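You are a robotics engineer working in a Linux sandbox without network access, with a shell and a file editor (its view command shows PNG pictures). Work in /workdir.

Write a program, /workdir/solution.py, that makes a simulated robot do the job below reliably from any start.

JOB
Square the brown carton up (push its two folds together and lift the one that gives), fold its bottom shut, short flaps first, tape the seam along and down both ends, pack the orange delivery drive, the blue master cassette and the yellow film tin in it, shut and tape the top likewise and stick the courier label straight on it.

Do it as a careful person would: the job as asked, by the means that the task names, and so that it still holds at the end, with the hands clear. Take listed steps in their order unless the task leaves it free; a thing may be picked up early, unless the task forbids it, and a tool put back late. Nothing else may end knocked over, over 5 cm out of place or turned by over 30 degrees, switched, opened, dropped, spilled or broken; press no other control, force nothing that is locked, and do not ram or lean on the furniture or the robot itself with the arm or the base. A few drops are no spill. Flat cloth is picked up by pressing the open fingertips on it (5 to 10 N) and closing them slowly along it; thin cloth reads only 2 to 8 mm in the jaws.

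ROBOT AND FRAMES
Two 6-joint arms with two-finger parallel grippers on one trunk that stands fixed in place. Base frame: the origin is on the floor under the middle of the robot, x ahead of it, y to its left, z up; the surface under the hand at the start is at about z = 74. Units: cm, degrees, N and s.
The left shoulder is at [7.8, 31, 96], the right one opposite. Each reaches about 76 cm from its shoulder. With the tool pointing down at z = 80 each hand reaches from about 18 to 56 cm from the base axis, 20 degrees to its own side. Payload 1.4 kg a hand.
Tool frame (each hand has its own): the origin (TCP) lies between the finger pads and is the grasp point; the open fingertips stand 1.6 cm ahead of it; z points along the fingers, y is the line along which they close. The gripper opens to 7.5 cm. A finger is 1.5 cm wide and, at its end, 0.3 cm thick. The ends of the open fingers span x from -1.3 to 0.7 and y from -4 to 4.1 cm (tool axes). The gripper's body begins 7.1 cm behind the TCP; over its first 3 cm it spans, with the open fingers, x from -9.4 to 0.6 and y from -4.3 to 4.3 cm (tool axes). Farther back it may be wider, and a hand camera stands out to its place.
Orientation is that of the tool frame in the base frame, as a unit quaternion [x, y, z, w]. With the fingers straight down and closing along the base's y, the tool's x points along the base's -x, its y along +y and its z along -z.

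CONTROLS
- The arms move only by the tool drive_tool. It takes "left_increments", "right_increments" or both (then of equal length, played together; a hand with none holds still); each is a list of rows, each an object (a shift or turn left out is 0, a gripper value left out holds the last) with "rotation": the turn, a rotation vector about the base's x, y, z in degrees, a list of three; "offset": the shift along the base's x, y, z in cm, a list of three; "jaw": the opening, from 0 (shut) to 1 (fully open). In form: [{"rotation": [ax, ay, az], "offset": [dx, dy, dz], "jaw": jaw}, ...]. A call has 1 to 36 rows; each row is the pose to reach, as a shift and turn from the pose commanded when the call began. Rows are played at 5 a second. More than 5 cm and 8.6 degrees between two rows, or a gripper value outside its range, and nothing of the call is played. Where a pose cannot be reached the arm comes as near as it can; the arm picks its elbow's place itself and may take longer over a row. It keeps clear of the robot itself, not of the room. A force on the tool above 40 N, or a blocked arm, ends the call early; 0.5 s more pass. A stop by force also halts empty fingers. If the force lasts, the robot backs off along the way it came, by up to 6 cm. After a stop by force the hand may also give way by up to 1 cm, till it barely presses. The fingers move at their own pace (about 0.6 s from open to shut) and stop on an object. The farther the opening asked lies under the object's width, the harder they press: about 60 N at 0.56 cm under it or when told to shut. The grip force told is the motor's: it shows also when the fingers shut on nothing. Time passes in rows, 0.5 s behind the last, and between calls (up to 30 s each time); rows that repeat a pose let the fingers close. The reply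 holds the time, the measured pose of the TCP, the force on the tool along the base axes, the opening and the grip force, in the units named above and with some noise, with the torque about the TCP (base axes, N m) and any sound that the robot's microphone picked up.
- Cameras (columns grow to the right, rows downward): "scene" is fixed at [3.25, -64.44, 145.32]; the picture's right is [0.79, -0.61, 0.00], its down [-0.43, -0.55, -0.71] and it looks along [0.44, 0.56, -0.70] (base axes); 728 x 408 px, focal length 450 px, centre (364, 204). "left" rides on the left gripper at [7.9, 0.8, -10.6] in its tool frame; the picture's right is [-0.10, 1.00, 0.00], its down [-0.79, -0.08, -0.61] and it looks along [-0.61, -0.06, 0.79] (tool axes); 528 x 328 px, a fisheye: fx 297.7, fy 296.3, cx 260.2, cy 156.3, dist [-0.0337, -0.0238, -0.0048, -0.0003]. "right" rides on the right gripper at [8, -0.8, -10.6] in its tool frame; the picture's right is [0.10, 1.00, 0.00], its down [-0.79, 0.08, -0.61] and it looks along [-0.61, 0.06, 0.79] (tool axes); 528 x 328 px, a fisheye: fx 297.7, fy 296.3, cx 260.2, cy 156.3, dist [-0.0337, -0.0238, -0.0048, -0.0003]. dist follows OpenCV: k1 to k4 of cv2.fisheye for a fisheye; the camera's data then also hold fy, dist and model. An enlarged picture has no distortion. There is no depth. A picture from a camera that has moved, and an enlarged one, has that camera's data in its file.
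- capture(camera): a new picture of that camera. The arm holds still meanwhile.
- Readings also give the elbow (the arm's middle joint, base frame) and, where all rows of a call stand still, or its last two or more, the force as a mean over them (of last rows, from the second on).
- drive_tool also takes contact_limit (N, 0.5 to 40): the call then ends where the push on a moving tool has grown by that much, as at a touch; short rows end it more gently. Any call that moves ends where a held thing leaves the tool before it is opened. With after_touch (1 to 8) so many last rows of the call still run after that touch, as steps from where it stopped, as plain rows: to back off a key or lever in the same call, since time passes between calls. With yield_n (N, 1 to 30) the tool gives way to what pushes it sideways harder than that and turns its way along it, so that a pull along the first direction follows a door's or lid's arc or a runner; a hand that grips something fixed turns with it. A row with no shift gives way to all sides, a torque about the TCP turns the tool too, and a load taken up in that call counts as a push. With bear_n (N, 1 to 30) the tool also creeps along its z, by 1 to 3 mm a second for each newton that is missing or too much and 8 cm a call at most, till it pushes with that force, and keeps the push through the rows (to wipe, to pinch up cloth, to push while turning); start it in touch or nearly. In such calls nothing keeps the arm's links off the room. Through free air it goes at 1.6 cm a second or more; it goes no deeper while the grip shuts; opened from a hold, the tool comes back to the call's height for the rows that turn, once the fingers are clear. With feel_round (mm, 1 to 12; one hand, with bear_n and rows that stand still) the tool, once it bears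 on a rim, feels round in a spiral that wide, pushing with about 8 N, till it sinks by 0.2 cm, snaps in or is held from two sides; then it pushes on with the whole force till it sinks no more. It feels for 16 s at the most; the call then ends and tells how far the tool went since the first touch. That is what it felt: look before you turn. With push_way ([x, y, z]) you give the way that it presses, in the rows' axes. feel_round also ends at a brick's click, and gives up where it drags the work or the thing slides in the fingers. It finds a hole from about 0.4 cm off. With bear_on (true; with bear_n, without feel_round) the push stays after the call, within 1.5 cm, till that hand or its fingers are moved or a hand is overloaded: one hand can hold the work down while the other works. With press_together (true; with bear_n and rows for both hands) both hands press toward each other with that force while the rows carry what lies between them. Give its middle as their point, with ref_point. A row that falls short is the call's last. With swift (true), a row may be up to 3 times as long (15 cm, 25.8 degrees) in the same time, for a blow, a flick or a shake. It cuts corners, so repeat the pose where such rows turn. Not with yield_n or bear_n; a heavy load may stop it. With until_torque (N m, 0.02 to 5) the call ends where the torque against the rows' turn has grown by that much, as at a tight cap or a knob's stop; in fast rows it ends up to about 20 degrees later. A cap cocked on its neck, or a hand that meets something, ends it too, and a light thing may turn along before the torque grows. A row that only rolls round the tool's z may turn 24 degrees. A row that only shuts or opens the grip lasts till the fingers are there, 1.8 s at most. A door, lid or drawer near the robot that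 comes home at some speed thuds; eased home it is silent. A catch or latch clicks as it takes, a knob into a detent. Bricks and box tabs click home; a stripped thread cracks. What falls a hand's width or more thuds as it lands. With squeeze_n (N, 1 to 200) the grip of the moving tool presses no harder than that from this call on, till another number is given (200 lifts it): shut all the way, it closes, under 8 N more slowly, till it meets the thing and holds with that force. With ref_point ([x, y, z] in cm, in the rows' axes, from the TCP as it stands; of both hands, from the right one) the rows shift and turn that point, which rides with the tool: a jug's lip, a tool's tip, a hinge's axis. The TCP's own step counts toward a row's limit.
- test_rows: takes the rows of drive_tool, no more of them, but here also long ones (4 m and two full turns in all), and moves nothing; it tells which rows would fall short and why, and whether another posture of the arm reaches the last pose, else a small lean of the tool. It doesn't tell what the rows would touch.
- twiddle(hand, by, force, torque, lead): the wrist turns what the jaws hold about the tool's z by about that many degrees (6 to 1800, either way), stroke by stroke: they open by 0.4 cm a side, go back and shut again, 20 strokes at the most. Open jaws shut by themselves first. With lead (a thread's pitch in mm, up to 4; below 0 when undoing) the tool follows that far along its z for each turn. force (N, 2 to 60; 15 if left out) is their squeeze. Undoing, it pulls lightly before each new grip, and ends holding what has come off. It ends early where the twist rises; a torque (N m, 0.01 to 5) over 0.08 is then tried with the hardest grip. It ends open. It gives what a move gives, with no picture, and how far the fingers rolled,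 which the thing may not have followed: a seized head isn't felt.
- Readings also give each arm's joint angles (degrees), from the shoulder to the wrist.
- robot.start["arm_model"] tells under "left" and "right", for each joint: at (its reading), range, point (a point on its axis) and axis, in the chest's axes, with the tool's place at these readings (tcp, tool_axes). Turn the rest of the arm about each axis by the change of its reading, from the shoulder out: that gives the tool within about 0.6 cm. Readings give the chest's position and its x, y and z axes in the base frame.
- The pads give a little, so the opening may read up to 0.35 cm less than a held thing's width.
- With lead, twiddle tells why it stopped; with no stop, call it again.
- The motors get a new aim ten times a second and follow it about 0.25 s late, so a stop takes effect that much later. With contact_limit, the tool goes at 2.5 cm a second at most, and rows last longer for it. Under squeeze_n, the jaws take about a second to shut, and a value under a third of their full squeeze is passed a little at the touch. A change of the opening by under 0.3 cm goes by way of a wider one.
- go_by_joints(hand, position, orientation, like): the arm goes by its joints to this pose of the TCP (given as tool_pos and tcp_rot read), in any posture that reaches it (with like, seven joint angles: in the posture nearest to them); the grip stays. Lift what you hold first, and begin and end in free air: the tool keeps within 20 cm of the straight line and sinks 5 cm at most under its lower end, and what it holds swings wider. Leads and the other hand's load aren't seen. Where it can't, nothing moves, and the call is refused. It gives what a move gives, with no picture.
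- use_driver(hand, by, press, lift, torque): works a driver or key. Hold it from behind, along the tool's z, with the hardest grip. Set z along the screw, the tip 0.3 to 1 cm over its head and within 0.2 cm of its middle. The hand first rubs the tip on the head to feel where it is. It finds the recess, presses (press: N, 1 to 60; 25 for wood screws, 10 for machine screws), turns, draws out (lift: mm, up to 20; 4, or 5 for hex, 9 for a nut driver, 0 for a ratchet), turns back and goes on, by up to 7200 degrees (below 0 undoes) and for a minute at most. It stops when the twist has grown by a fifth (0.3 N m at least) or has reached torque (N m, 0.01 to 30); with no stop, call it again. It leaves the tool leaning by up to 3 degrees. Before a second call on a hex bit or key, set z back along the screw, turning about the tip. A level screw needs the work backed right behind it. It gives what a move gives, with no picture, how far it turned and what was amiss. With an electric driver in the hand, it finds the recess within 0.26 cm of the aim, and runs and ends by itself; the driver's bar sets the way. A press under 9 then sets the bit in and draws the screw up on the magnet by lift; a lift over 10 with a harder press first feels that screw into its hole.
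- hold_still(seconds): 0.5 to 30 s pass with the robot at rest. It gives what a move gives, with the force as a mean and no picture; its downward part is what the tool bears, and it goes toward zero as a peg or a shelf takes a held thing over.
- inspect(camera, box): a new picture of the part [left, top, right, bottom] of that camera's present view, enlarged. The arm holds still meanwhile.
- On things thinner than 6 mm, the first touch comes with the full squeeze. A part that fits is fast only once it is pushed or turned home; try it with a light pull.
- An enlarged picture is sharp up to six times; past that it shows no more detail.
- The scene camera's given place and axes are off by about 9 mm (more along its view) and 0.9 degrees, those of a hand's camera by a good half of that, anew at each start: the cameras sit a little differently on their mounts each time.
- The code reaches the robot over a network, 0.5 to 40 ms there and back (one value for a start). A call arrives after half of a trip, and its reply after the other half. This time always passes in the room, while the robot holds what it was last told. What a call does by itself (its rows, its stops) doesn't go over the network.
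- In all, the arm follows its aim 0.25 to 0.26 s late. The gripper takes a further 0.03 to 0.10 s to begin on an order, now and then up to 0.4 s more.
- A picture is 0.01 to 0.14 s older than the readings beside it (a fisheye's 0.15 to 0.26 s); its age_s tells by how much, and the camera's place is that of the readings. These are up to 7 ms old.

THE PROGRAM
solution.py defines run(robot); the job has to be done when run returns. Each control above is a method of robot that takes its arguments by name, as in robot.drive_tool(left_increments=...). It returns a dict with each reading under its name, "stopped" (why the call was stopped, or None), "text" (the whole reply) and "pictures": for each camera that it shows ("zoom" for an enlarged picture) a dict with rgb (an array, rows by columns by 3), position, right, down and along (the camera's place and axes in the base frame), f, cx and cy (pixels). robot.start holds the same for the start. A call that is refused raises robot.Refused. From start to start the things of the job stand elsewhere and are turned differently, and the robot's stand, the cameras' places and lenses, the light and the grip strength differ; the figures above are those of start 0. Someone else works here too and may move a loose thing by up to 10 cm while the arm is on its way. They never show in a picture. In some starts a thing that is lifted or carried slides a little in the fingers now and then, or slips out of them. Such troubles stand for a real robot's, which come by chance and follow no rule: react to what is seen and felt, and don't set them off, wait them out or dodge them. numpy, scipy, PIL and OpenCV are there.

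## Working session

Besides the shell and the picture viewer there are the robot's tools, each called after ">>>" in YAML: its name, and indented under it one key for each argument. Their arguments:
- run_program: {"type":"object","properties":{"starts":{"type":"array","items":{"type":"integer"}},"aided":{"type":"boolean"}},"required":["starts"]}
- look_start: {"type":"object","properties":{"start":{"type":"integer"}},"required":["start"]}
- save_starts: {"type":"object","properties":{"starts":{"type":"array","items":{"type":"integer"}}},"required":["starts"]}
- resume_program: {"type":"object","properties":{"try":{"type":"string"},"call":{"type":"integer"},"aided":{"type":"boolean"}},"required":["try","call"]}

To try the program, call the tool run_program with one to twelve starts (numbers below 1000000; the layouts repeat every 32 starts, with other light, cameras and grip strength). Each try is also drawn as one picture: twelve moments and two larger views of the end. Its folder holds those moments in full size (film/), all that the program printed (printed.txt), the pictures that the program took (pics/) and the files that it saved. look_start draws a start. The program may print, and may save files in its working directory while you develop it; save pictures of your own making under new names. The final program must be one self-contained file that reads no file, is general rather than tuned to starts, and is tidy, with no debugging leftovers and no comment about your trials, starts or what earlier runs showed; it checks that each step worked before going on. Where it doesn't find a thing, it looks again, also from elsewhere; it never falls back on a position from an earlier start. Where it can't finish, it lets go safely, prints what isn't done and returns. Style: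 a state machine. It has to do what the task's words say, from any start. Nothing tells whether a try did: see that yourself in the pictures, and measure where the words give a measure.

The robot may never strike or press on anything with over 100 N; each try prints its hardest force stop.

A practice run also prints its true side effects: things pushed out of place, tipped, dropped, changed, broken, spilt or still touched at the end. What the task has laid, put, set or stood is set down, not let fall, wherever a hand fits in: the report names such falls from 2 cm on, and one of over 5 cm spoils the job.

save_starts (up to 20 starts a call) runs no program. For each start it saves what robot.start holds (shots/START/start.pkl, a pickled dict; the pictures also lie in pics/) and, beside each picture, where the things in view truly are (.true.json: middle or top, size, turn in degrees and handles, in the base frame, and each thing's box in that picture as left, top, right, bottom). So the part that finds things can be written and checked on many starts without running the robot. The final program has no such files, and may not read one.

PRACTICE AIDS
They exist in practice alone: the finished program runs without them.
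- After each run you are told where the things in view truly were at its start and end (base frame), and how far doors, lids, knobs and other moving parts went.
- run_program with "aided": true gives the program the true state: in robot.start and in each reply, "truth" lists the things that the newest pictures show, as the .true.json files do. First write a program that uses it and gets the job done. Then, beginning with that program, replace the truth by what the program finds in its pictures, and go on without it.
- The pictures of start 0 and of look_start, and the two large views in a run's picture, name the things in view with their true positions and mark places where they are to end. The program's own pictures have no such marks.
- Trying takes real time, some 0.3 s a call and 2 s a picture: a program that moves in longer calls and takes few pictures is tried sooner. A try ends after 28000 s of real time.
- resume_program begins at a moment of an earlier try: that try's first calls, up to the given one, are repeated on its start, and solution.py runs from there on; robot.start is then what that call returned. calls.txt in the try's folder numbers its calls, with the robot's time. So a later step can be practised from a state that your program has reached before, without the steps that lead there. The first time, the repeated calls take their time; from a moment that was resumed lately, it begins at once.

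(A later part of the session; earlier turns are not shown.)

>>> run_program:
  starts: [32,33,34,35,36,37,38,39,40,41,42,43]
  aided: true

```text
start 32: the program ran to its end; ended at 382 s after 310 calls; force stops 0; side effects: none; picture: runs/074_start32/film.png
truly, at the start (base frame, cm): brown carton middle [39.5, -16.2, 74.2], turned -121.0 degrees; orange delivery drive middle [34.5, 9.1, 75.0], turned -132.0 degrees; brown carton inside top [35.9, -14.0, 80.8], turned -121.0 degrees; blue master cassette middle [55.0, -1.7, 74.8], turned 68.0 degrees; yellow film tin middle [45.7, 2.4, 75.0], turned -41.0 degrees; courier label middle [58.1, 12.9, 81.5], turned -97.0 degrees; brown carton back wall middle [32.8, -27.3, 75.0], turned to 178.0 degrees (shut 90.0, open 0.0); brown carton back bottom flap middle [25.9, -23.1, 75.0], turned to 0.0 degrees (shut 90.0, open 0.0); yellow t-shirt middle [47.8, 56.3, 77.2], its own corners (two of the hem, then the upper outer ends) [[45.4, 53.6, 74.1], [46.4, 59.4, 74.1], [44.9, 65.4, 74.1], [52.4, 51.6, 74.1]], the middle of its top edge [49.0, 58.0, 79.8], 20% lying open; brown carton right bottom flap middle [24.4, -26.4, 74.4], turned to -0.0 degrees (shut 90.0, open 0.0); brown carton front bottom flap middle [32.6, -12.0, 74.2], turned to 0.0 degrees (shut 90.0, open 0.0); brown carton back top flap middle [39.8, -31.5, 75.0], turned to 0.0 degrees (shut 90.0, open 0.0); brown carton left wall middle [41.3, -13.2, 74.8], turned to 2.0 degrees (shut 90.0, open 0.0); brown carton left bottom flap middle [34.7, -9.2, 74.8], turned to 0.0 degrees (shut 90.0, open 0.0); brown carton front top flap middle [46.5, -20.4, 74.2], turned to 0.0 degrees (shut 90.0, open 0.0); brown carton left top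 flap middle [48.0, -17.2, 74.8], turned to 0.0 degrees (shut 90.0, open 0.0)
truly, at the end (base frame, cm): brown carton middle [42.6, -6.1, 74.2], turned -88.0 degrees; orange delivery drive middle [36.0, 45.4, 75.0], turned -119.0 degrees; brown carton inside top [38.4, -6.3, 80.8], turned -88.0 degrees; blue master cassette middle [50.8, 35.9, 74.8], turned 108.0 degrees; yellow film tin middle [47.1, 45.9, 75.0], turned 13.0 degrees; courier label middle [58.1, 12.9, 81.5], turned -97.0 degrees; brown carton left bottom flap middle [34.7, -2.9, 74.8], turned to 0.0 degrees (shut 90.0, open 0.0); brown carton back bottom flap middle [34.9, -19.4, 75.0], turned to 0.1 degrees (shut 90.0, open 0.0); brown carton front bottom flap middle [34.5, -6.4, 74.2], turned to 0.2 degrees (shut 90.0, open 0.0); brown carton left wall middle [42.5, -2.6, 74.8], turned to 2.0 degrees (shut 90.0, open 0.0); brown carton back wall middle [43.0, -19.1, 75.0], turned to 178.0 degrees (shut 90.0, open 0.0); brown carton left top flap middle [50.2, -2.4, 74.8], turned to 0.0 degrees (shut 90.0, open 0.0); brown carton front top flap middle [50.7, -5.9, 74.2], turned to 0.0 degrees (shut 90.0, open 0.0); brown carton back top flap middle [51.1, -18.9, 75.0], turned to 0.1 degrees (shut 90.0, open 0.0); red tape gun middle [43.3, -44.9, 76.9], turned 30.0 degrees; label feeder middle [61.4, 12.5, 77.7], turned -97.0 degrees
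truly, parts that move: brown carton back wall turns from 90 (shut) to 0 (open) degrees: 178 at the start, 178 to 178 on the way, 178 at the end; brown carton back bottom flap turns from 90 (shut) to 0 (open) degrees: 0 at the start, 0 to 0.1 on the way, 0.1 at the end; brown carton right bottom flap turns from 90 (shut) to 0 (open) degrees: -0 at the start, -0 to 0.1 on the way, 0.1 at the end; brown carton front bottom flap turns from 90 (shut) to 0 (open) degrees: 0 at the start, 0 to 0.2 on the way, 0.2 at the end; brown carton back top flap turns from 90 (shut) to 0 (open) degrees: 0 at the start, 0 to 0.1 on the way, 0.1 at the end; brown carton left wall turns from 90 (shut) to 0 (open) degrees: 2 at the start, 2 to 2 on the way, 2 at the end; brown carton left bottom flap turns from 90 (shut) to 0 (open) degrees: 0 at the start, 0 to 0 on the way, 0 at the end; brown carton front top flap turns from 90 (shut) to 0 (open) degrees: 0 at the start, 0 to 0 on the way, 0 at the end

start 33: the program ran to its end; ended at 825 s after 561 calls; force stops 0; side effects: none; picture: runs/074_start33/film.png
truly, at the start (base frame, cm): brown carton middle [38.0, -11.9, 74.2], turned -103.0 degrees; orange delivery drive middle [31.9, 6.8, 75.0], turned -97.0 degrees; brown carton inside top [33.9, -11.0, 80.8], turned -103.0 degrees; blue master cassette middle [43.5, 7.5, 74.8], turned 37.0 degrees; yellow film tin middle [38.3, 23.0, 75.0], turned -98.0 degrees; courier label middle [58.1, 11.6, 81.5], turned -97.0 degrees; brown carton left bottom flap middle [31.2, -6.8, 74.8], turned to 0.0 degrees (shut 90.0, open 0.0); brown carton front bottom flap middle [30.0, -10.1, 74.2], turned to 0.0 degrees (shut 90.0, open 0.0); brown carton left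 wall middle [38.7, -8.5, 74.8], turned to 2.0 degrees (shut 90.0, open 0.0); brown carton back bottom flap middle [27.2, -22.8, 75.0], turned to 0.0 degrees (shut 90.0, open 0.0); brown carton back wall middle [35.1, -24.6, 75.0], turned to 178.0 degrees (shut 90.0, open 0.0); brown carton left top flap middle [46.3, -10.2, 74.8], turned to 0.0 degrees (shut 90.0, open 0.0); brown carton right bottom flap middle [26.8, -26.3, 74.4], turned to -0.0 degrees (shut 90.0, open 0.0); brown carton front top flap middle [45.9, -13.7, 74.2], turned to 0.0 degrees (shut 90.0, open 0.0); brown carton right wall middle [34.3, -28.0, 74.4], turned to 2.0 degrees (shut 90.0, open 0.0); brown carton back top flap middle [43.1, -26.4, 75.0], turned to 0.0 degrees (shut 90.0, open 0.0)
truly, at the end (base frame, cm): brown carton middle [31.9, -6.7, 79.0], turned 154.0 degrees; orange delivery drive middle [37.0, -3.6, 75.7], turned -27.0 degrees; blue master cassette middle [33.9, -3.8, 77.6], turned 158.0 degrees; courier label middle [58.1, 11.6, 81.5], turned -97.0 degrees; brown carton front top flap middle [31.9, -6.7, 87.1], turned to -0.6 degrees (shut 90.0, open 0.0); brown carton back top flap middle [37.2, 5.7, 87.1], turned to -1.4 degrees (shut 90.0, open 0.0); brown carton right top flap middle [28.4, 2.6, 83.1], turned to 95.3 degrees (shut 90.0, open 0.0); brown carton right wall middle [25.4, 3.9, 79.0], turned to 87.0 degrees (shut 90.0, open 0.0); brown carton back wall middle [37.2, 5.6, 79.0], turned to 93.0 degrees (shut 90.0, open 0.0); brown carton left top flap middle [41.0, -3.9, 85.0], turned to 61.2 degrees (shut 90.0, open 0.0); brown carton back bottom flap middle [35.7, 2.6, 74.2], turned to 90.0 degrees (shut 90.0, open 0.0); brown carton front bottom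 flap middle [33.4, -3.7, 74.2], turned to 90.0 degrees (shut 90.0, open 0.0); brown carton left wall middle [43.7, -5.0, 79.0], turned to 87.0 degrees (shut 90.0, open 0.0); brown carton left bottom flap middle [40.7, -3.7, 74.5], turned to 89.6 degrees (shut 90.0, open 0.0); label feeder middle [61.4, 11.2, 77.7], turned -97.0 degrees; red tape gun middle [45.4, -43.4, 76.9], turned 31.0 degrees
truly, parts that move: brown carton left bottom flap turns from 90 (shut) to 0 (open) degrees: 0 at the start, 0 to 157.9 on the way, 89.6 at the end; brown carton front bottom flap turns from 90 (shut) to 0 (open) degrees: 0 at the start, -1.4 to 90.9 on the way, 90 at the end; brown carton left wall turns from 90 (shut) to 0 (open) degrees: 2 at the start, 2 to 92.2 on the way, 87 at the end; brown carton back bottom flap turns from 90 (shut) to 0 (open) degrees: 0 at the start, -0.7 to 90.9 on the way, 90 at the end; brown carton back wall turns from 90 (shut) to 0 (open) degrees: 178 at the start, 87.8 to 178 on the way, 93 at the end; brown carton left top flap turns from 90 (shut) to 0 (open) degrees: 0 at the start, 0 to 115.9 on the way, 61.2 at the end; brown carton right bottom flap turns from 90 (shut) to 0 (open) degrees: -0 at the start, -0 to 157.6 on the way, 89.6 at the end; brown carton front top flap turns from 90 (shut) to 0 (open) degrees: 0 at the start, -2 to 2.9 on the way, -0.6 at the end

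start 34: the program ran to its end; ended at 852 s after 623 calls; force stops 0; side effects: none; picture: runs/074_start34/film.png
truly, at the start (base frame, cm): brown carton middle [39.4, -21.0, 74.2], turned -83.0 degrees; orange delivery drive middle [31.7, -2.7, 75.0], turned -84.0 degrees; brown carton inside top [35.2, -21.5, 80.8], turned -83.0 degrees; blue master cassette middle [40.3, -2.5, 74.8], turned -101.0 degrees; yellow film tin middle [49.2, -4.3, 75.0], turned 149.0 degrees; courier label middle [57.5, 8.2, 81.5], turned -79.0 degrees; brown carton front bottom flap middle [31.3, -22.0, 74.2], turned to 0.0 degrees (shut 90.0, open 0.0); brown carton left bottom flap middle [31.3, -18.4, 74.8], turned to 0.0 degrees (shut 90.0, open 0.0); yellow t-shirt middle [47.8, 46.3, 77.2], its own corners (two of the hem, then the upper outer ends) [[45.4, 43.6, 74.1], [46.4, 49.4, 74.1], [44.9, 55.4, 74.1], [52.4, 41.6, 74.1]], the middle of its top edge [49.0, 48.0, 79.8], 20% lying open; brown carton back bottom flap middle [32.8, -34.9, 75.0], turned to 0.0 degrees (shut 90.0, open 0.0); brown carton left wall middle [39.0, -17.5, 74.8], turned to 2.0 degrees (shut 90.0, open 0.0); brown carton back wall middle [40.9, -33.9, 75.0], turned to 178.0 degrees (shut 90.0, open 0.0); brown carton left top flap middle [46.7, -16.6, 74.8], turned to 0.0 degrees (shut 90.0, open 0.0); brown carton front top flap middle [47.5, -20.1, 74.2], turned to 0.0 degrees (shut 90.0, open 0.0); brown carton back top flap middle [49.0, -33.0, 75.0], turned to 0.0 degrees (shut 90.0, open 0.0); red tape gun middle [42.5, -56.6, 76.9], turned 2.0 degrees
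truly, at the end (base frame, cm): brown carton middle [46.7, -0.2, 79.0], turned -27.0 degrees; courier label middle [44.8, -6.5, 84.0], turned -119.0 degrees; yellow t-shirt middle [47.7, 46.8, 76.9], its own corners (two of the hem, then the upper outer ends) [[45.0, 44.5, 74.2], [46.6, 50.0, 74.1], [45.6, 56.1, 74.1], [52.2, 41.6, 74.1]], the middle of its top edge [49.0, 48.4, 79.3], 20% lying open; brown carton back wall middle [41.2, -12.4, 79.0], turned to 93.0 degrees (shut 90.0, open 0.0); brown carton back top flap middle [42.7, -9.4, 83.8], turned to 90.3 degrees (shut 90.0, open 0.0); red tape gun middle [42.5, -57.5, 76.9], turned 3.0 degrees; brown carton left top flap middle [37.9, -3.0, 83.4], turned to 90.4 degrees (shut 90.0, open 0.0); brown carton back bottom flap middle [42.7, -9.4, 74.2], turned to 90.0 degrees (shut 90.0, open 0.0); brown carton right wall middle [53.0, -10.9, 79.0], turned to 87.0 degrees (shut 90.0, open 0.0); brown carton front top flap middle [45.2, -3.2, 83.8], turned to 90.3 degrees (shut 90.0, open 0.0); brown carton left wall middle [34.9, -1.7, 79.0], turned to 87.0 degrees (shut 90.0, open 0.0); carton leaflet middle [71.7, -25.0, 87.3], turned -88.0 degrees; label feeder middle [60.8, 8.8, 77.7], turned -79.0 degrees
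truly, parts that move: brown carton front bottom flap turns from 90 (shut) to 0 (open) degrees: 0 at the start, -1.5 to 90.8 on the way, 90.3 at the end; brown carton left bottom flap turns from 90 (shut) to 0 (open) degrees: 0 at the start, 0 to 157.1 on the way, 89.9 at the end; brown carton back bottom flap turns from 90 (shut) to 0 (open) degrees: 0 at the start, -1.9 to 90.9 on the way, 90 at the end; brown carton left wall turns from 90 (shut) to 0 (open) degrees: 2 at the start, 2 to 91.7 on the way, 87 at the end; brown carton back wall turns from 90 (shut) to 0 (open) degrees: 178 at the start, 88.3 to 178 on the way, 93 at the end; brown carton left top flap turns from 90 (shut) to 0 (open) degrees: 0 at the start, 0 to 159.2 on the way, 90.4 at the end; brown carton front top flap turns from 90 (shut) to 0 (open) degrees: 0 at the start, -1.7 to 90.5 on the way, 90.3 at the end; brown carton back top flap turns from 90 (shut) to 0 (open) degrees: 0 at the start, -0.3 to 90.5 on the way, 90.3 at the end

start 35: the program ran to its end; ended at 822 s after 608 calls; force stops 0; side effects: none; picture: runs/074_start35/film.png
truly, at the start (base frame, cm): brown carton middle [37.7, -13.8, 74.2], turned -84.0 degrees; orange delivery drive middle [43.4, 7.9, 75.0], turned -42.0 degrees; brown carton inside top [33.5, -14.2, 80.8], turned -84.0 degrees; blue master cassette middle [49.4, 21.2, 74.8], turned -108.0 degrees; yellow film tin middle [61.1, -10.7, 75.0], turned -32.0 degrees; courier label middle [58.8, 19.6, 81.5], turned -76.0 degrees; brown carton left bottom flap middle [29.6, -11.1, 74.8], turned to 0.0 degrees (shut 90.0, open 0.0); brown carton front bottom flap middle [29.6, -14.7, 74.2], turned to 0.0 degrees (shut 90.0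, open 0.0); brown carton left wall middle [37.3, -10.3, 74.8], turned to 2.0 degrees (shut 90.0, open 0.0); brown carton back bottom flap middle [31.1, -27.6, 75.0], turned to 0.0 degrees (shut 90.0, open 0.0); brown carton left top flap middle [45.0, -9.4, 74.8], turned to 0.0 degrees (shut 90.0, open 0.0); brown carton back wall middle [39.1, -26.7, 75.0], turned to 178.0 degrees (shut 90.0, open 0.0); brown carton front top flap middle [45.8, -12.8, 74.2], turned to 0.0 degrees (shut 90.0, open 0.0); brown carton right bottom flap middle [31.8, -31.0, 74.4], turned to -0.0 degrees (shut 90.0, open 0.0); brown carton right wall middle [39.5, -30.2, 74.4], turned to 2.0 degrees (shut 90.0, open 0.0); brown carton back top flap middle [47.2, -25.8, 75.0], turned to 0.0 degrees (shut 90.0, open 0.0)
truly, at the end (base frame, cm): brown carton middle [40.9, -10.9, 79.0], turned 155.0 degrees; courier label middle [43.9, -4.9, 84.0], turned -117.0 degrees; red tape gun middle [48.9, -43.5, 76.9], turned 12.0 degrees; brown carton front top flap middle [42.3, -7.9, 83.8], turned to 90.3 degrees (shut 90.0, open 0.0); yellow t-shirt middle [52.8, 56.3, 77.2], its own corners (two of the hem, then the upper outer ends) [[50.5, 53.8, 74.2], [51.4, 59.4, 74.1], [49.9, 65.4, 74.1], [57.4, 51.6, 74.1]], the middle of its top edge [54.0, 57.9, 79.8], 19% lying open; brown carton left top flap middle [49.6, -7.8, 83.4], turned to 90.0 degrees (shut 90.0, open 0.0); brown carton right top flap middle [37.3, -1.6, 83.3], turned to 92.7 degrees (shut 90.0, open 0.0); label feeder middle [62.0, 20.4, 77.7], turned -76.0 degrees; brown carton left wall middle [52.7, -9.1, 79.0], turned to 87.0 degrees (shut 90.0, open 0.0); brown carton back top flap middle [44.6, -1.5, 83.8], turned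 to 90.3 degrees (shut 90.0, open 0.0); brown carton right wall middle [34.3, -0.3, 79.0], turned to 87.0 degrees (shut 90.0, open 0.0); brown carton back wall middle [46.0, 1.5, 79.0], turned to 93.0 degrees (shut 90.0, open 0.0)
truly, parts that move: brown carton left bottom flap turns from 90 (shut) to 0 (open) degrees: 0 at the start, 0 to 158.1 on the way, 89.9 at the end; brown carton front bottom flap turns from 90 (shut) to 0 (open) degrees: 0 at the start, -2.3 to 90.9 on the way, 90 at the end; brown carton left wall turns from 90 (shut) to 0 (open) degrees: 2 at the start, 2 to 87.9 on the way, 87 at the end; brown carton back bottom flap turns from 90 (shut) to 0 (open) degrees: 0 at the start, -2.1 to 90.9 on the way, 90 at the end; brown carton left top flap turns from 90 (shut) to 0 (open) degrees: 0 at the start, 0 to 146.9 on the way, 90 at the end; brown carton back wall turns from 90 (shut) to 0 (open) degrees: 178 at the start, 92.1 to 178 on the way, 93 at the end; brown carton front top flap turns from 90 (shut) to 0 (open) degrees: 0 at the start, -0.4 to 90.5 on the way, 90.3 at the end; brown carton right bottom flap turns from 90 (shut) to 0 (open) degrees: -0 at the start, -0 to 158.3 on the way, 89.7 at the end

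start 36: the program ran to its end; ended at 544 s after 468 calls; force stops 0; side effects: none; picture: runs/074_start36/film.png
truly, at the start (base frame, cm): brown carton middle [46.0, -0.9, 74.2], turned -86.0 degrees; orange delivery drive middle [39.8, 16.9, 75.0], turned -102.0 degrees; brown carton inside top [41.8, -1.2, 80.8], turned -86.0 degrees; blue master cassette middle [61.8, 4.5, 74.8], turned -85.0 degrees; yellow film tin middle [60.2, 14.8, 75.0], turned -172.0 degrees; courier label middle [68.3, 21.5, 81.5], turned -88.0 degrees; brown carton back bottom flap middle [38.8, -14.4, 75.0], turned to 0.0 degrees (shut 90.0, open 0.0); brown carton right bottom flap middle [39.5, -17.9, 74.4], turned to -0.0 degrees (shut 90.0, open 0.0); brown carton front bottom flap middle [37.8, -1.5, 74.2], turned to 0.0 degrees (shut 90.0, open 0.0); brown carton left bottom flap middle [38.0, 2.0, 74.8], turned to 0.0 degrees (shut 90.0, open 0.0); brown carton back wall middle [46.9, -13.8, 75.0], turned to 178.0 degrees (shut 90.0, open 0.0); brown carton right wall middle [47.2, -17.4, 74.4], turned to 2.0 degrees (shut 90.0, open 0.0); brown carton left wall middle [45.7, 2.6, 74.8], turned to 2.0 degrees (shut 90.0, open 0.0); brown carton back top flap middle [55.0, -13.2, 75.0], turned to 0.0 degrees (shut 90.0, open 0.0); brown carton front top flap middle [54.1, -0.3, 74.2], turned to 0.0 degrees (shut 90.0, open 0.0); brown carton left top flap middle [53.4, 3.2, 74.8], turned to 0.0 degrees (shut 90.0, open 0.0)
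truly, at the end (base frame, cm): brown carton middle [47.7, 2.9, 74.2], turned -79.0 degrees; orange delivery drive middle [41.0, 46.6, 75.0], turned -75.0 degrees; brown carton inside top [43.5, 2.0, 80.8], turned -79.0 degrees; blue master cassette middle [50.8, 27.7, 74.8], turned -63.0 degrees; yellow film tin middle [50.2, 37.6, 75.0], turned -146.0 degrees; courier label middle [68.3, 21.5, 81.5], turned -88.0 degrees; brown carton back bottom flap middle [41.7, -8.7, 82.7], turned to -0.5 degrees (shut 90.0, open 0.0); brown carton back wall middle [49.7, -7.1, 82.7], turned to 141.5 degrees (shut 90.0, open 0.0); brown carton right bottom flap middle [43.1, -13.5, 78.3], turned to 1.0 degrees (shut 90.0, open 0.0); brown carton left bottom flap middle [39.1, 6.2, 78.5], turned to 1.2 degrees (shut 90.0, open 0.0); brown carton right wall middle [50.7, -12.1, 78.3], turned to 38.5 degrees (shut 90.0, open 0.0); brown carton front bottom flap middle [39.7, 1.2, 74.2], turned to 1.1 degrees (shut 90.0, open 0.0); brown carton back top flap middle [57.6, -5.5, 82.7], turned to 0.0 degrees (shut 90.0, open 0.0); brown carton left wall middle [46.7, 7.8, 78.6], turned to 38.5 degrees (shut 90.0, open 0.0); brown carton right top flap middle [58.3, -10.5, 78.3], turned to -0.0 degrees (shut 90.0, open 0.0); brown carton left top flap middle [54.2, 9.3, 78.6], turned to 0.0 degrees (shut 90.0, open 0.0)
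truly, parts that move: brown carton back bottom flap turns from 90 (shut) to 0 (open) degrees: 0 at the start, -0.6 to 0 on the way, -0.5 at the end; brown carton right bottom flap turns from 90 (shut) to 0 (open) degrees: -0 at the start, -0 to 3.8 on the way, 1 at the end; brown carton front bottom flap turns from 90 (shut) to 0 (open) degrees: 0 at the start, 0 to 1.1 on the way, 1.1 at the end; brown carton left bottom flap turns from 90 (shut) to 0 (open) degrees: 0 at the start, 0 to 3 on the way, 1.2 at the end; brown carton back wall turns from 90 (shut) to 0 (open) degrees: 178 at the start, 132.1 to 178 on the way, 141.5 at the end; brown carton right wall turns from 90 (shut) to 0 (open) degrees: 2 at the start, 2 to 47.9 on the way, 38.5 at the end; brown carton left wall turns from 90 (shut) to 0 (open) degrees: 2 at the start, 2 to 47.9 on the way, 38.5 at the end; brown carton back top flap turns from 90 (shut) to 0 (open) degrees: 0 at the start, 0 to 0 on the way, 0 at the end

start 37: the program ran to its end; ended at 592 s after 445 calls; force stops 0; side effects: cc carton back top is still touched; picture: runs/074_start37/film.png
truly, at the start (base frame, cm): brown carton middle [52.1, -6.4, 74.2], turned -93.0 degrees; orange delivery drive middle [38.9, 9.4, 75.0], turned 58.0 degrees; brown carton inside top [47.9, -6.2, 80.8], turned -93.0 degrees; blue master cassette middle [40.5, 21.5, 74.8], turned -37.0 degrees; yellow film tin middle [53.3, 9.1, 75.0], turned 163.0 degrees; courier label middle [62.1, 20.7, 81.5], turned -57.0 degrees; brown carton front bottom flap middle [44.0, -6.0, 74.2], turned to 0.0 degrees (shut 90.0, open 0.0); brown carton left bottom flap middle [44.6, -2.5, 74.8], turned to 0.0 degrees (shut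 90.0, open 0.0); brown carton back bottom flap middle [43.3, -19.0, 75.0], turned to 0.0 degrees (shut 90.0, open 0.0); brown carton left wall middle [52.3, -2.9, 74.8], turned to 2.0 degrees (shut 90.0, open 0.0); brown carton back wall middle [51.4, -19.4, 75.0], turned to 178.0 degrees (shut 90.0, open 0.0); brown carton left top flap middle [60.1, -3.3, 74.8], turned to 0.0 degrees (shut 90.0, open 0.0); brown carton front top flap middle [60.3, -6.9, 74.2], turned to 0.0 degrees (shut 90.0, open 0.0); brown carton back top flap middle [59.6, -19.8, 75.0], turned to 0.0 degrees (shut 90.0, open 0.0); label feeder middle [64.8, 22.5, 77.7], turned -57.0 degrees; red tape gun middle [48.1, -37.0, 76.9], turned 1.0 degrees
truly, at the end (base frame, cm): brown carton middle [30.7, 6.2, 79.5], turned -90.0 degrees; orange delivery drive middle [26.0, 8.0, 75.3], turned 98.0 degrees; blue master cassette middle [20.8, 5.8, 75.2], turned -89.0 degrees; red tape gun middle [49.9, -42.5, 76.9], turned 39.0 degrees; carton leaflet middle [77.1, -18.6, 87.3], turned -89.0 degrees; brown carton right top flap middle [22.8, -4.2, 86.0], turned to 0.9 degrees (shut 90.0, open 0.0); brown carton front top flap middle [29.0, 6.2, 87.5], turned to 4.0 degrees (shut 90.0, open 0.0); brown carton right wall middle [24.1, -4.3, 78.4], turned to 87.0 degrees (shut 90.0, open 0.0)
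truly, parts that move: brown carton front bottom flap turns from 90 (shut) to 0 (open) degrees: 0 at the start, -2.3 to 90.8 on the way, 90.3 at the end; brown carton left bottom flap turns from 90 (shut) to 0 (open) degrees: 0 at the start, 0 to 157.9 on the way, 89.9 at the end; brown carton back bottom flap turns from 90 (shut) to 0 (open) degrees: 0 at the start, -1.4 to 90.8 on the way, 90.1 at the end; brown carton left wall turns from 90 (shut) to 0 (open) degrees: 2 at the start, 2 to 87 on the way, 87 at the end; brown carton back wall turns from 90 (shut) to 0 (open) degrees: 178 at the start, 93 to 178 on the way, 93 at the end; brown carton left top flap turns from 90 (shut) to 0 (open) degrees: 0 at the start, 0 to 2.8 on the way, 0.9 at the end; brown carton front top flap turns from 90 (shut) to 0 (open) degrees: 0 at the start, 0 to 9.3 on the way, 4 at the end; brown carton back top flap turns from 90 (shut) to 0 (open) degrees: 0 at the start, -2.6 to 2.2 on the way, 2 at the end

start 38: the program ran to its end; ended at 386 s after 335 calls; force stops 0; side effects: none; picture: runs/074_start38/film.png
truly, at the start (base frame, cm): brown carton middle [47.1, -2.8, 74.2], turned -85.0 degrees; orange delivery drive middle [34.3, 20.8, 75.0], turned 9.0 degrees; brown carton inside top [42.9, -3.2, 80.8], turned -85.0 degrees; blue master cassette middle [48.5, 30.5, 74.8], turned 48.0 degrees; yellow film tin middle [45.0, 14.4, 75.0], turned 175.0 degrees; courier label middle [62.4, 26.8, 81.5], turned -116.0 degrees; brown carton front bottom flap middle [39.0, -3.5, 74.2], turned to 0.0 degrees (shut 90.0, open 0.0); brown carton left bottom flap middle [39.1, 0.0, 74.8], turned to 0.0 degrees (shut 90.0, open 0.0); brown carton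 back bottom flap middle [40.2, -16.5, 75.0], turned to 0.0 degrees (shut 90.0, open 0.0); brown carton right bottom flap middle [40.9, -19.9, 74.4], turned to -0.0 degrees (shut 90.0, open 0.0); brown carton left wall middle [46.8, 0.7, 74.8], turned to 2.0 degrees (shut 90.0, open 0.0); brown carton back wall middle [48.3, -15.7, 75.0], turned to 178.0 degrees (shut 90.0, open 0.0); brown carton right wall middle [48.6, -19.3, 74.4], turned to 2.0 degrees (shut 90.0, open 0.0); brown carton left top flap middle [54.5, 1.4, 74.8], turned to 0.0 degrees (shut 90.0, open 0.0); brown carton front top flap middle [55.2, -2.1, 74.2], turned to 0.0 degrees (shut 90.0, open 0.0); brown carton back top flap middle [56.4, -15.0, 75.0], turned to 0.0 degrees (shut 90.0, open 0.0)
truly, at the end (base frame, cm): brown carton middle [48.4, 2.8, 74.2], turned -79.0 degrees; orange delivery drive middle [34.3, 20.8, 75.0], turned 9.0 degrees; brown carton inside top [44.2, 2.0, 80.8], turned -79.0 degrees; blue master cassette middle [48.5, 30.5, 74.8], turned 48.0 degrees; yellow film tin middle [46.6, 46.7, 75.0], turned -143.0 degrees; courier label middle [62.4, 26.8, 81.5], turned -116.0 degrees; brown carton back bottom flap middle [42.3, -8.6, 82.8], turned to -0.4 degrees (shut 90.0, open 0.0); brown carton back wall middle [50.3, -7.1, 82.7], turned to 141.0 degrees (shut 90.0, open 0.0); brown carton right bottom flap middle [43.6, -13.5, 78.4], turned to 1.0 degrees (shut 90.0, open 0.0); brown carton left bottom flap middle [39.8, 6.3, 78.5], turned to 1.5 degrees (shut 90.0, open 0.0); brown carton right wall middle [51.2, -12.1, 78.3], turned to 39.0 degrees (shut 90.0, open 0.0); brown carton front bottom flap middle [40.4, 1.3, 74.2], turned to 0.9 degrees (shut 90.0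, open 0.0); brown carton back top flap middle [58.3, -5.5, 82.7], turned to 0.0 degrees (shut 90.0, open 0.0); brown carton left wall middle [47.4, 7.8, 78.6], turned to 39.0 degrees (shut 90.0, open 0.0); brown carton right top flap middle [58.8, -10.6, 78.3], turned to 0.0 degrees (shut 90.0, open 0.0); brown carton left top flap middle [55.0, 9.3, 78.6], turned to 0.0 degrees (shut 90.0, open 0.0)
truly, parts that move: brown carton front bottom flap turns from 90 (shut) to 0 (open) degrees: 0 at the start, 0 to 0.9 on the way, 0.9 at the end; brown carton left bottom flap turns from 90 (shut) to 0 (open) degrees: 0 at the start, 0 to 3.1 on the way, 1.5 at the end; brown carton back bottom flap turns from 90 (shut) to 0 (open) degrees: 0 at the start, -0.4 to 0 on the way, -0.4 at the end; brown carton right bottom flap turns from 90 (shut) to 0 (open) degrees: -0 at the start, -0 to 3.8 on the way, 1 at the end; brown carton left wall turns from 90 (shut) to 0 (open) degrees: 2 at the start, 2 to 50.3 on the way, 39 at the end; brown carton back wall turns from 90 (shut) to 0 (open) degrees: 178 at the start, 129.7 to 178 on the way, 141 at the end; brown carton right wall turns from 90 (shut) to 0 (open) degrees: 2 at the start, 2 to 50.3 on the way, 39 at the end; brown carton left top flap turns from 90 (shut) to 0 (open) degrees: 0 at the start, 0 to 0 on the way, 0 at the end

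start 39: the program ran to its end; ended at 496 s after 447 calls; force stops 0; side effects: none; picture: runs/074_start39/film.png
truly, at the start (base frame, cm): brown carton middle [38.5, -2.8, 74.2], turned -79.0 degrees; orange delivery drive middle [51.6, 28.0, 75.0], turned -88.0 degrees; brown carton inside top [34.4, -3.6, 80.8], turned -79.0 degrees; blue master cassette middle [37.4, 24.3, 74.8], turned -139.0 degrees; yellow film tin middle [60.0, 6.1, 75.0], turned -176.0 degrees; courier label middle [59.3, 22.2, 81.5], turned -86.0 degrees; brown carton back bottom flap middle [32.9, -17.1, 75.0], turned to 0.0 degrees (shut 90.0, open 0.0); brown carton front bottom flap middle [30.5, -4.3, 74.2], turned to 0.0 degrees (shut 90.0, open 0.0); brown carton back wall middle [40.9, -15.5, 75.0], turned to 178.0 degrees (shut 90.0, open 0.0); brown carton right bottom flap middle [34.0, -20.4, 74.4], turned to -0.0 degrees (shut 90.0, open 0.0); brown carton left bottom flap middle [30.2, -0.8, 74.8], turned to 0.0 degrees (shut 90.0, open 0.0); brown carton right wall middle [41.6, -19.0, 74.4], turned to 2.0 degrees (shut 90.0, open 0.0); brown carton left wall middle [37.8, 0.7, 74.8], turned to 2.0 degrees (shut 90.0, open 0.0); brown carton back top flap middle [48.9, -14.0, 75.0], turned to 0.0 degrees (shut 90.0, open 0.0); brown carton front top flap middle [46.5, -1.2, 74.2], turned to 0.0 degrees (shut 90.0, open 0.0); brown carton right top flap middle [49.2, -17.5, 74.4], turned to -0.0 degrees (shut 90.0, open 0.0)
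truly, at the end (base frame, cm): brown carton middle [48.0, 4.2, 74.2], turned -80.0 degrees; orange delivery drive middle [50.2, 40.4, 75.0], turned -81.0 degrees; brown carton inside top [43.9, 3.5, 80.8], turned -80.0 degrees; blue master cassette middle [38.5, 46.6, 74.8], turned -102.0 degrees; yellow film tin middle [51.3, 30.5, 75.0], turned -151.0 degrees; courier label middle [59.3, 22.2, 81.5], turned -86.0 degrees; brown carton back bottom flap middle [41.7, -7.1, 82.8], turned to -0.4 degrees (shut 90.0, open 0.0); brown carton back wall middle [49.8, -5.7, 82.7], turned to 141.0 degrees (shut 90.0, open 0.0); brown carton right bottom flap middle [43.0, -12.0, 78.4], turned to 1.1 degrees (shut 90.0, open 0.0); brown carton left bottom flap middle [39.6, 7.8, 78.5], turned to 1.4 degrees (shut 90.0, open 0.0); brown carton right wall middle [50.6, -10.8, 78.3], turned to 39.0 degrees (shut 90.0, open 0.0); brown carton front bottom flap middle [40.0, 2.8, 74.2], turned to 0.4 degrees (shut 90.0, open 0.0); brown carton back top flap middle [57.8, -4.4, 82.7], turned to 0.0 degrees (shut 90.0, open 0.0); brown carton left wall middle [47.2, 9.2, 78.6], turned to 39.0 degrees (shut 90.0, open 0.0); brown carton right top flap middle [58.2, -9.4, 78.3], turned to -0.0 degrees (shut 90.0, open 0.0); brown carton left top flap middle [54.8, 10.5, 78.6], turned to 0.0 degrees (shut 90.0, open 0.0)
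truly, parts that move: brown carton back bottom flap turns from 90 (shut) to 0 (open) degrees: 0 at the start, -0.4 to 0 on the way, -0.4 at the end; brown carton front bottom flap turns from 90 (shut) to 0 (open) degrees: 0 at the start, 0 to 0.8 on the way, 0.4 at the end; brown carton back wall turns from 90 (shut) to 0 (open) degrees: 178 at the start, 129.7 to 178 on the way, 141 at the end; brown carton right bottom flap turns from 90 (shut) to 0 (open) degrees: -0 at the start, -0 to 3.8 on the way, 1.1 at the end; brown carton left bottom flap turns from 90 (shut) to 0 (open) degrees: 0 at the start, 0 to 3.2 on the way, 1.4 at the end; brown carton right wall turns from 90 (shut) to 0 (open) degrees: 2 at the start, 2 to 50.3 on the way, 39 at the end; brown carton left wall turns from 90 (shut) to 0 (open) degrees: 2 at the start, 2 to 50.3 on the way, 39 at the end; brown carton back top flap turns from 90 (shut) to 0 (open) degrees: 0 at the start, 0 to 0 on the way, 0 at the end

start 40: the program ran to its end; ended at 418 s after 338 calls; force stops 0; side effects: none; picture: runs/074_start40/film.png
truly, at the start (base frame, cm): brown carton middle [50.8, -12.1, 74.2], turned -113.0 degrees; orange delivery drive middle [47.9, 9.6, 75.0], turned -103.0 degrees; brown carton inside top [46.9, -10.5, 80.8], turned -113.0 degrees; blue master cassette middle [60.4, 19.3, 74.8], turned 157.0 degrees; yellow film tin middle [70.9, -5.2, 75.0], turned -121.0 degrees; courier label middle [76.5, 15.0, 81.5], turned -113.0 degrees; brown carton back bottom flap middle [38.2, -21.0, 75.0], turned to 0.0 degrees (shut 90.0, open 0.0); brown carton front bottom flap middle [43.3, -9.0, 74.2], turned to 0.0 degrees (shut 90.0, open 0.0); brown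 carton right bottom flap middle [37.2, -24.3, 74.4], turned to -0.0 degrees (shut 90.0, open 0.0); brown carton left bottom flap middle [45.0, -5.9, 74.8], turned to 0.0 degrees (shut 90.0, open 0.0); brown carton back wall middle [45.7, -24.1, 75.0], turned to 178.0 degrees (shut 90.0, open 0.0); brown carton left wall middle [52.1, -8.9, 74.8], turned to 2.0 degrees (shut 90.0, open 0.0); brown carton back top flap middle [53.2, -27.3, 75.0], turned to 0.0 degrees (shut 90.0, open 0.0); brown carton front top flap middle [58.3, -15.3, 74.2], turned to 0.0 degrees (shut 90.0, open 0.0); brown carton left top flap middle [59.3, -11.9, 74.8], turned to 0.0 degrees (shut 90.0, open 0.0); yellow t-shirt middle [62.8, 56.3, 77.2], its own corners (two of the hem, then the upper outer ends) [[60.4, 53.6, 74.1], [61.4, 59.4, 74.1], [59.9, 65.4, 74.1], [67.4, 51.6, 74.1]], the middle of its top edge [64.0, 58.0, 79.8], 20% lying open
truly, at the end (base frame, cm): brown carton middle [46.4, -4.6, 74.2], turned -88.0 degrees; orange delivery drive middle [48.4, 46.4, 75.0], turned -86.0 degrees; brown carton inside top [42.2, -4.7, 80.8], turned -88.0 degrees; blue master cassette middle [51.6, 35.8, 74.8], turned 169.0 degrees; yellow film tin middle [42.0, 40.1, 75.0], turned -88.0 degrees; courier label middle [76.5, 15.0, 81.5], turned -113.0 degrees; brown carton left bottom flap middle [38.5, -1.4, 74.8], turned to 0.0 degrees (shut 90.0, open 0.0); brown carton back bottom flap middle [38.7, -17.9, 75.0], turned to 0.1 degrees (shut 90.0, open 0.0); brown carton front bottom flap middle [38.2, -4.9, 74.2], turned to 0.2 degrees (shut 90.0, open 0.0); brown carton left wall middle [46.2, -1.1, 74.8], turned to 2.0 degrees (shut 90.0, open 0.0); brown carton back wall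 middle [46.8, -17.6, 75.0], turned to 178.0 degrees (shut 90.0, open 0.0); brown carton left top flap middle [54.0, -0.8, 74.8], turned to 0.2 degrees (shut 90.0, open 0.0); brown carton front top flap middle [54.5, -4.3, 74.2], turned to 0.0 degrees (shut 90.0, open 0.0); brown carton back top flap middle [55.0, -17.3, 75.0], turned to 0.1 degrees (shut 90.0, open 0.0); red tape gun middle [58.9, -47.4, 76.9], turned 40.0 degrees
truly, parts that move: brown carton back bottom flap turns from 90 (shut) to 0 (open) degrees: 0 at the start, 0 to 0.1 on the way, 0.1 at the end; brown carton front bottom flap turns from 90 (shut) to 0 (open) degrees: 0 at the start, 0 to 0.2 on the way, 0.2 at the end; brown carton right bottom flap turns from 90 (shut) to 0 (open) degrees: -0 at the start, -0 to 0.1 on the way, 0.1 at the end; brown carton left bottom flap turns from 90 (shut) to 0 (open) degrees: 0 at the start, 0 to 0 on the way, 0 at the end; brown carton back wall turns from 90 (shut) to 0 (open) degrees: 178 at the start, 178 to 178 on the way, 178 at the end; brown carton left wall turns from 90 (shut) to 0 (open) degrees: 2 at the start, 2 to 2 on the way, 2 at the end; brown carton back top flap turns from 90 (shut) to 0 (open) degrees: 0 at the start, 0 to 0.1 on the way, 0.1 at the end; brown carton front top flap turns from 90 (shut) to 0 (open) degrees: 0 at the start, 0 to 0 on the way, 0 at the end

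start 41: the program ran to its end; ended at 505 s after 441 calls; force stops 0; side effects: none; picture: runs/074_start41/film.png
truly, at the start (base frame, cm): brown carton middle [49.2, -4.4, 74.2], turned -92.0 degrees; orange delivery drive middle [35.0, 22.5, 75.0], turned -117.0 degrees; brown carton inside top [45.0, -4.2, 80.8], turned -92.0 degrees; blue master cassette middle [48.9, 22.3, 74.8], turned -39.0 degrees; yellow film tin middle [45.8, 11.6, 75.0], turned -80.0 degrees; courier label middle [61.9, 17.4, 81.5], turned -53.0 degrees; brown carton front bottom flap middle [41.1, -4.1, 74.2], turned to 0.0 degrees (shut 90.0, open 0.0); brown carton left bottom flap middle [41.6, -0.6, 74.8], turned to 0.0 degrees (shut 90.0, open 0.0); brown carton back bottom flap middle [40.6, -17.1, 75.0], turned to 0.0 degrees (shut 90.0, open 0.0); brown carton right bottom flap middle [40.9, -20.6, 74.4], turned to -0.0 degrees (shut 90.0, open 0.0); brown carton left wall middle [49.3, -0.9, 74.8], turned to 2.0 degrees (shut 90.0, open 0.0); brown carton back wall middle [48.8, -17.4, 75.0], turned to 178.0 degrees (shut 90.0, open 0.0); brown carton right wall middle [48.6, -20.9, 74.4], turned to 2.0 degrees (shut 90.0, open 0.0); brown carton left top flap middle [57.1, -1.2, 74.8], turned to 0.0 degrees (shut 90.0, open 0.0); label feeder middle [64.5, 19.4, 77.7], turned -53.0 degrees; brown carton front top flap middle [57.3, -4.7, 74.2], turned to 0.0 degrees (shut 90.0, open 0.0)
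truly, at the end (base frame, cm): brown carton middle [47.5, 5.6, 74.2], turned -82.0 degrees; orange delivery drive middle [35.0, 22.5, 75.0], turned -117.0 degrees; brown carton inside top [43.3, 5.0, 80.8], turned -82.0 degrees; blue master cassette middle [48.0, 47.3, 74.8], turned -7.0 degrees; yellow film tin middle [46.9, 40.0, 75.0], turned -49.0 degrees; courier label middle [61.9, 17.4, 81.5], turned -53.0 degrees; brown carton back bottom flap middle [41.0, -5.6, 82.6], turned to -0.1 degrees (shut 90.0, open 0.0); brown carton back wall middle [49.0, -4.4, 82.6], turned to 141.7 degrees (shut 90.0, open 0.0); brown carton right bottom flap middle [42.1, -10.5, 78.3], turned to 1.0 degrees (shut 90.0, open 0.0); brown carton right wall middle [49.7, -9.4, 78.3], turned to 38.3 degrees (shut 90.0, open 0.0); brown carton left bottom flap middle [39.1, 9.4, 78.5], turned to 0.6 degrees (shut 90.0, open 0.0); brown carton front bottom flap middle [39.5, 4.4, 74.2], turned to 1.2 degrees (shut 90.0, open 0.0); brown carton back top flap middle [57.0, -3.2, 82.6], turned to -0.0 degrees (shut 90.0, open 0.0); brown carton left wall middle [46.8, 10.6, 78.6], turned to 38.3 degrees (shut 90.0, open 0.0); brown carton right top flap middle [57.4, -8.3, 78.2], turned to 0.0 degrees (shut 90.0, open 0.0); brown carton left top flap middle [54.4, 11.7, 78.6], turned to -0.0 degrees (shut 90.0, open 0.0)
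truly, parts that move: brown carton front bottom flap turns from 90 (shut) to 0 (open) degrees: 0 at the start, 0 to 1.2 on the way, 1.2 at the end; brown carton left bottom flap turns from 90 (shut) to 0 (open) degrees: 0 at the start, 0 to 3 on the way, 0.6 at the end; brown carton back bottom flap turns from 90 (shut) to 0 (open) degrees: 0 at the start, -0.1 to 0 on the way, -0.1 at the end; brown carton right bottom flap turns from 90 (shut) to 0 (open) degrees: -0 at the start, -0 to 3.5 on the way, 1 at the end; brown carton left wall turns from 90 (shut) to 0 (open) degrees: 2 at the start, 2 to 49.2 on the way, 38.3 at the end; brown carton back wall turns from 90 (shut) to 0 (open) degrees: 178 at the start, 130.8 to 178 on the way, 141.7 at the end; brown carton right wall turns from 90 (shut) to 0 (open) degrees: 2 at the start, 2 to 49.2 on the way, 38.3 at the end; brown carton left top flap turns from 90 (shut) to 0 (open) degrees: 0 at the start, 0 to 0 on the way, -0 at the end

start 42: the program ran to its end; ended at 574 s after 456 calls; force stops 0; side effects: none; picture: runs/074_start42/film.png
truly, at the start (base frame, cm): brown carton middle [42.6, -16.1, 74.2], turned -70.0 degrees; orange delivery drive middle [39.6, 14.1, 75.0], turned -82.0 degrees; brown carton inside top [38.6, -17.5, 80.8], turned -70.0 degrees; blue master cassette middle [52.8, 25.6, 74.8], turned -83.0 degrees; yellow film tin middle [35.1, 1.7, 75.0], turned 42.0 degrees; courier label middle [56.1, 7.6, 81.5], turned -92.0 degrees; brown carton left bottom flap middle [34.1, -15.4, 74.8], turned to 0.0 degrees (shut 90.0, open 0.0); brown carton front bottom flap middle [34.9, -18.8, 74.2], turned to 0.0 degrees (shut 90.0, open 0.0); brown carton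 left wall middle [41.4, -12.8, 74.8], turned to 2.0 degrees (shut 90.0, open 0.0); brown carton left top flap middle [48.7, -10.2, 74.8], turned to 0.0 degrees (shut 90.0, open 0.0); brown carton back bottom flap middle [39.3, -31.0, 75.0], turned to 0.0 degrees (shut 90.0, open 0.0); brown carton front top flap middle [50.2, -13.3, 74.2], turned to 0.0 degrees (shut 90.0, open 0.0); brown carton back wall middle [46.9, -28.3, 75.0], turned to 178.0 degrees (shut 90.0, open 0.0); label feeder middle [59.4, 7.5, 77.7], turned -92.0 degrees; brown carton right bottom flap middle [40.8, -34.2, 74.4], turned to -0.0 degrees (shut 90.0, open 0.0); brown carton back top flap middle [54.6, -25.6, 75.0], turned to 0.0 degrees (shut 90.0, open 0.0)
truly, at the end (base frame, cm): brown carton right bottom flap middle [38.0, -18.6, 78.3], turned to 1.0 degrees (shut 90.0, open 0.0); red tape gun middle [47.0, -46.9, 76.9], turned 30.0 degrees; brown carton back bottom flap middle [36.6, -13.8, 82.7], turned to -0.5 degrees (shut 90.0, open 0.0); brown carton right wall middle [45.6, -17.2, 78.3], turned to 38.8 degrees (shut 90.0, open 0.0); brown carton back wall middle [44.6, -12.2, 82.7], turned to 141.2 degrees (shut 90.0, open 0.0); brown carton right top flap middle [53.2, -15.6, 78.3], turned to -0.0 degrees (shut 90.0, open 0.0); brown carton back top flap middle [52.6, -10.6, 82.7], turned to 0.0 degrees (shut 90.0, open 0.0); brown carton front bottom flap middle [34.6, -3.9, 74.2], turned to 1.2 degrees (shut 90.0, open 0.0); brown carton left bottom flap middle [34.0, 1.1, 78.5], turned to 0.9 degrees (shut 90.0, open 0.0); carton leaflet middle [74.9, -25.4, 87.3], turned -94.0 degrees
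truly, parts that move: brown carton left bottom flap turns from 90 (shut) to 0 (open) degrees: 0 at the start, 0 to 3.2 on the way, 0.9 at the end; brown carton front bottom flap turns from 90 (shut) to 0 (open) degrees: 0 at the start, -0.1 to 1.2 on the way, 1.2 at the end; brown carton left wall turns from 90 (shut) to 0 (open) degrees: 2 at the start, 2 to 49.3 on the way, 38.8 at the end; brown carton left top flap turns from 90 (shut) to 0 (open) degrees: 0 at the start, 0 to 0.1 on the way, 0.1 at the end; brown carton back bottom flap turns from 90 (shut) to 0 (open) degrees: 0 at the start, -0.5 to 0 on the way, -0.5 at the end; brown carton front top flap turns from 90 (shut) to 0 (open) degrees: 0 at the start, 0 to 1.3 on the way, 1.3 at the end; brown carton back wall turns from 90 (shut) to 0 (open) degrees: 178 at the start, 130.7 to 178 on the way, 141.2 at the end; brown carton right bottom flap turns from 90 (shut) to 0 (open) degrees: -0 at the start, -0 to 3.9 on the way, 1 at the end

start 43: the program ran to its end; ended at 616 s after 450 calls; force stops 0; side effects: none; picture: runs/074_start43/film.png
truly, at the start (base frame, cm): brown carton middle [41.5, -15.3, 74.2], turned -105.0 degrees; orange delivery drive middle [35.2, 14.0, 75.0], turned -151.0 degrees; brown carton inside top [37.5, -14.3, 80.8], turned -105.0 degrees; blue master cassette middle [47.7, 6.1, 74.8], turned -114.0 degrees; yellow film tin middle [41.0, 24.3, 75.0], turned -63.0 degrees; courier label middle [62.8, 13.0, 81.5], turned -50.0 degrees; brown carton left bottom flap middle [34.9, -10.0, 74.8], turned to 0.0 degrees (shut 90.0, open 0.0); brown carton front bottom flap middle [33.7, -13.3, 74.2], turned to 0.0 degrees (shut 90.0, open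 0.0); brown carton back bottom flap middle [30.4, -25.8, 75.0], turned to 0.0 degrees (shut 90.0, open 0.0); brown carton left wall middle [42.4, -11.9, 74.8], turned to 2.0 degrees (shut 90.0, open 0.0); brown carton back wall middle [38.3, -27.9, 75.0], turned to 178.0 degrees (shut 90.0, open 0.0); brown carton right bottom flap middle [29.9, -29.3, 74.4], turned to -0.0 degrees (shut 90.0, open 0.0); brown carton right wall middle [37.4, -31.3, 74.4], turned to 2.0 degrees (shut 90.0, open 0.0); brown carton left top flap middle [49.9, -13.9, 74.8], turned to 0.0 degrees (shut 90.0, open 0.0); brown carton front top flap middle [49.4, -17.4, 74.2], turned to 0.0 degrees (shut 90.0, open 0.0); brown carton back top flap middle [46.1, -29.9, 75.0], turned to 0.0 degrees (shut 90.0, open 0.0)
truly, at the end (base frame, cm): brown carton middle [41.2, -10.4, 85.4], turned -28.0 degrees; orange delivery drive middle [37.1, 46.6, 75.0], turned -117.0 degrees; brown carton inside top [44.3, -4.5, 89.6], turned -28.0 degrees; blue master cassette middle [49.4, 45.2, 74.8], turned -75.0 degrees; yellow film tin middle [42.4, 24.4, 75.0], turned -71.0 degrees; courier label middle [62.8, 13.0, 81.5], turned -50.0 degrees; brown carton left bottom flap middle [38.4, -1.6, 89.3], turned to 99.6 degrees (shut 90.0, open 0.0); brown carton left wall middle [35.6, 0.1, 85.4], turned to 87.0 degrees (shut 90.0, open 0.0); brown carton back bottom flap middle [46.5, -1.9, 90.2], turned to 90.7 degrees (shut 90.0, open 0.0); brown carton back wall middle [48.0, 1.1, 85.4], turned to 93.0 degrees (shut 90.0, open 0.0); brown carton front bottom flap middle [42.7, -7.5, 90.2], turned to 90.7 degrees (shut 90.0, open 0.0); brown carton left top flap middle [35.6, 0.1, 77.6], turned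 to -0.0 degrees (shut 90.0, open 0.0); brown carton back top flap middle [48.0, 1.0, 77.3], turned to 1.6 degrees (shut 90.0, open 0.0); brown carton right bottom flap middle [50.8, -7.8, 89.2], turned to 100.3 degrees (shut 90.0, open 0.0); brown carton front top flap middle [41.3, -10.1, 77.3], turned to 5.9 degrees (shut 90.0, open 0.0); label feeder middle [65.3, 15.1, 77.7], turned -50.0 degrees
truly, parts that move: brown carton left bottom flap turns from 90 (shut) to 0 (open) degrees: 0 at the start, 0 to 157.5 on the way, 99.6 at the end; brown carton front bottom flap turns from 90 (shut) to 0 (open) degrees: 0 at the start, -2.7 to 90.9 on the way, 90.7 at the end; brown carton back bottom flap turns from 90 (shut) to 0 (open) degrees: 0 at the start, -1.4 to 90.9 on the way, 90.7 at the end; brown carton left wall turns from 90 (shut) to 0 (open) degrees: 2 at the start, 2 to 88.3 on the way, 87 at the end; brown carton back wall turns from 90 (shut) to 0 (open) degrees: 178 at the start, 91.7 to 178 on the way, 93 at the end; brown carton right bottom flap turns from 90 (shut) to 0 (open) degrees: -0 at the start, -0 to 157 on the way, 100.3 at the end; brown carton right wall turns from 90 (shut) to 0 (open) degrees: 2 at the start, 2 to 88.3 on the way, 87 at the end; brown carton left top flap turns from 90 (shut) to 0 (open) degrees: 0 at the start, 0 to 0 on the way, -0 at the end
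```

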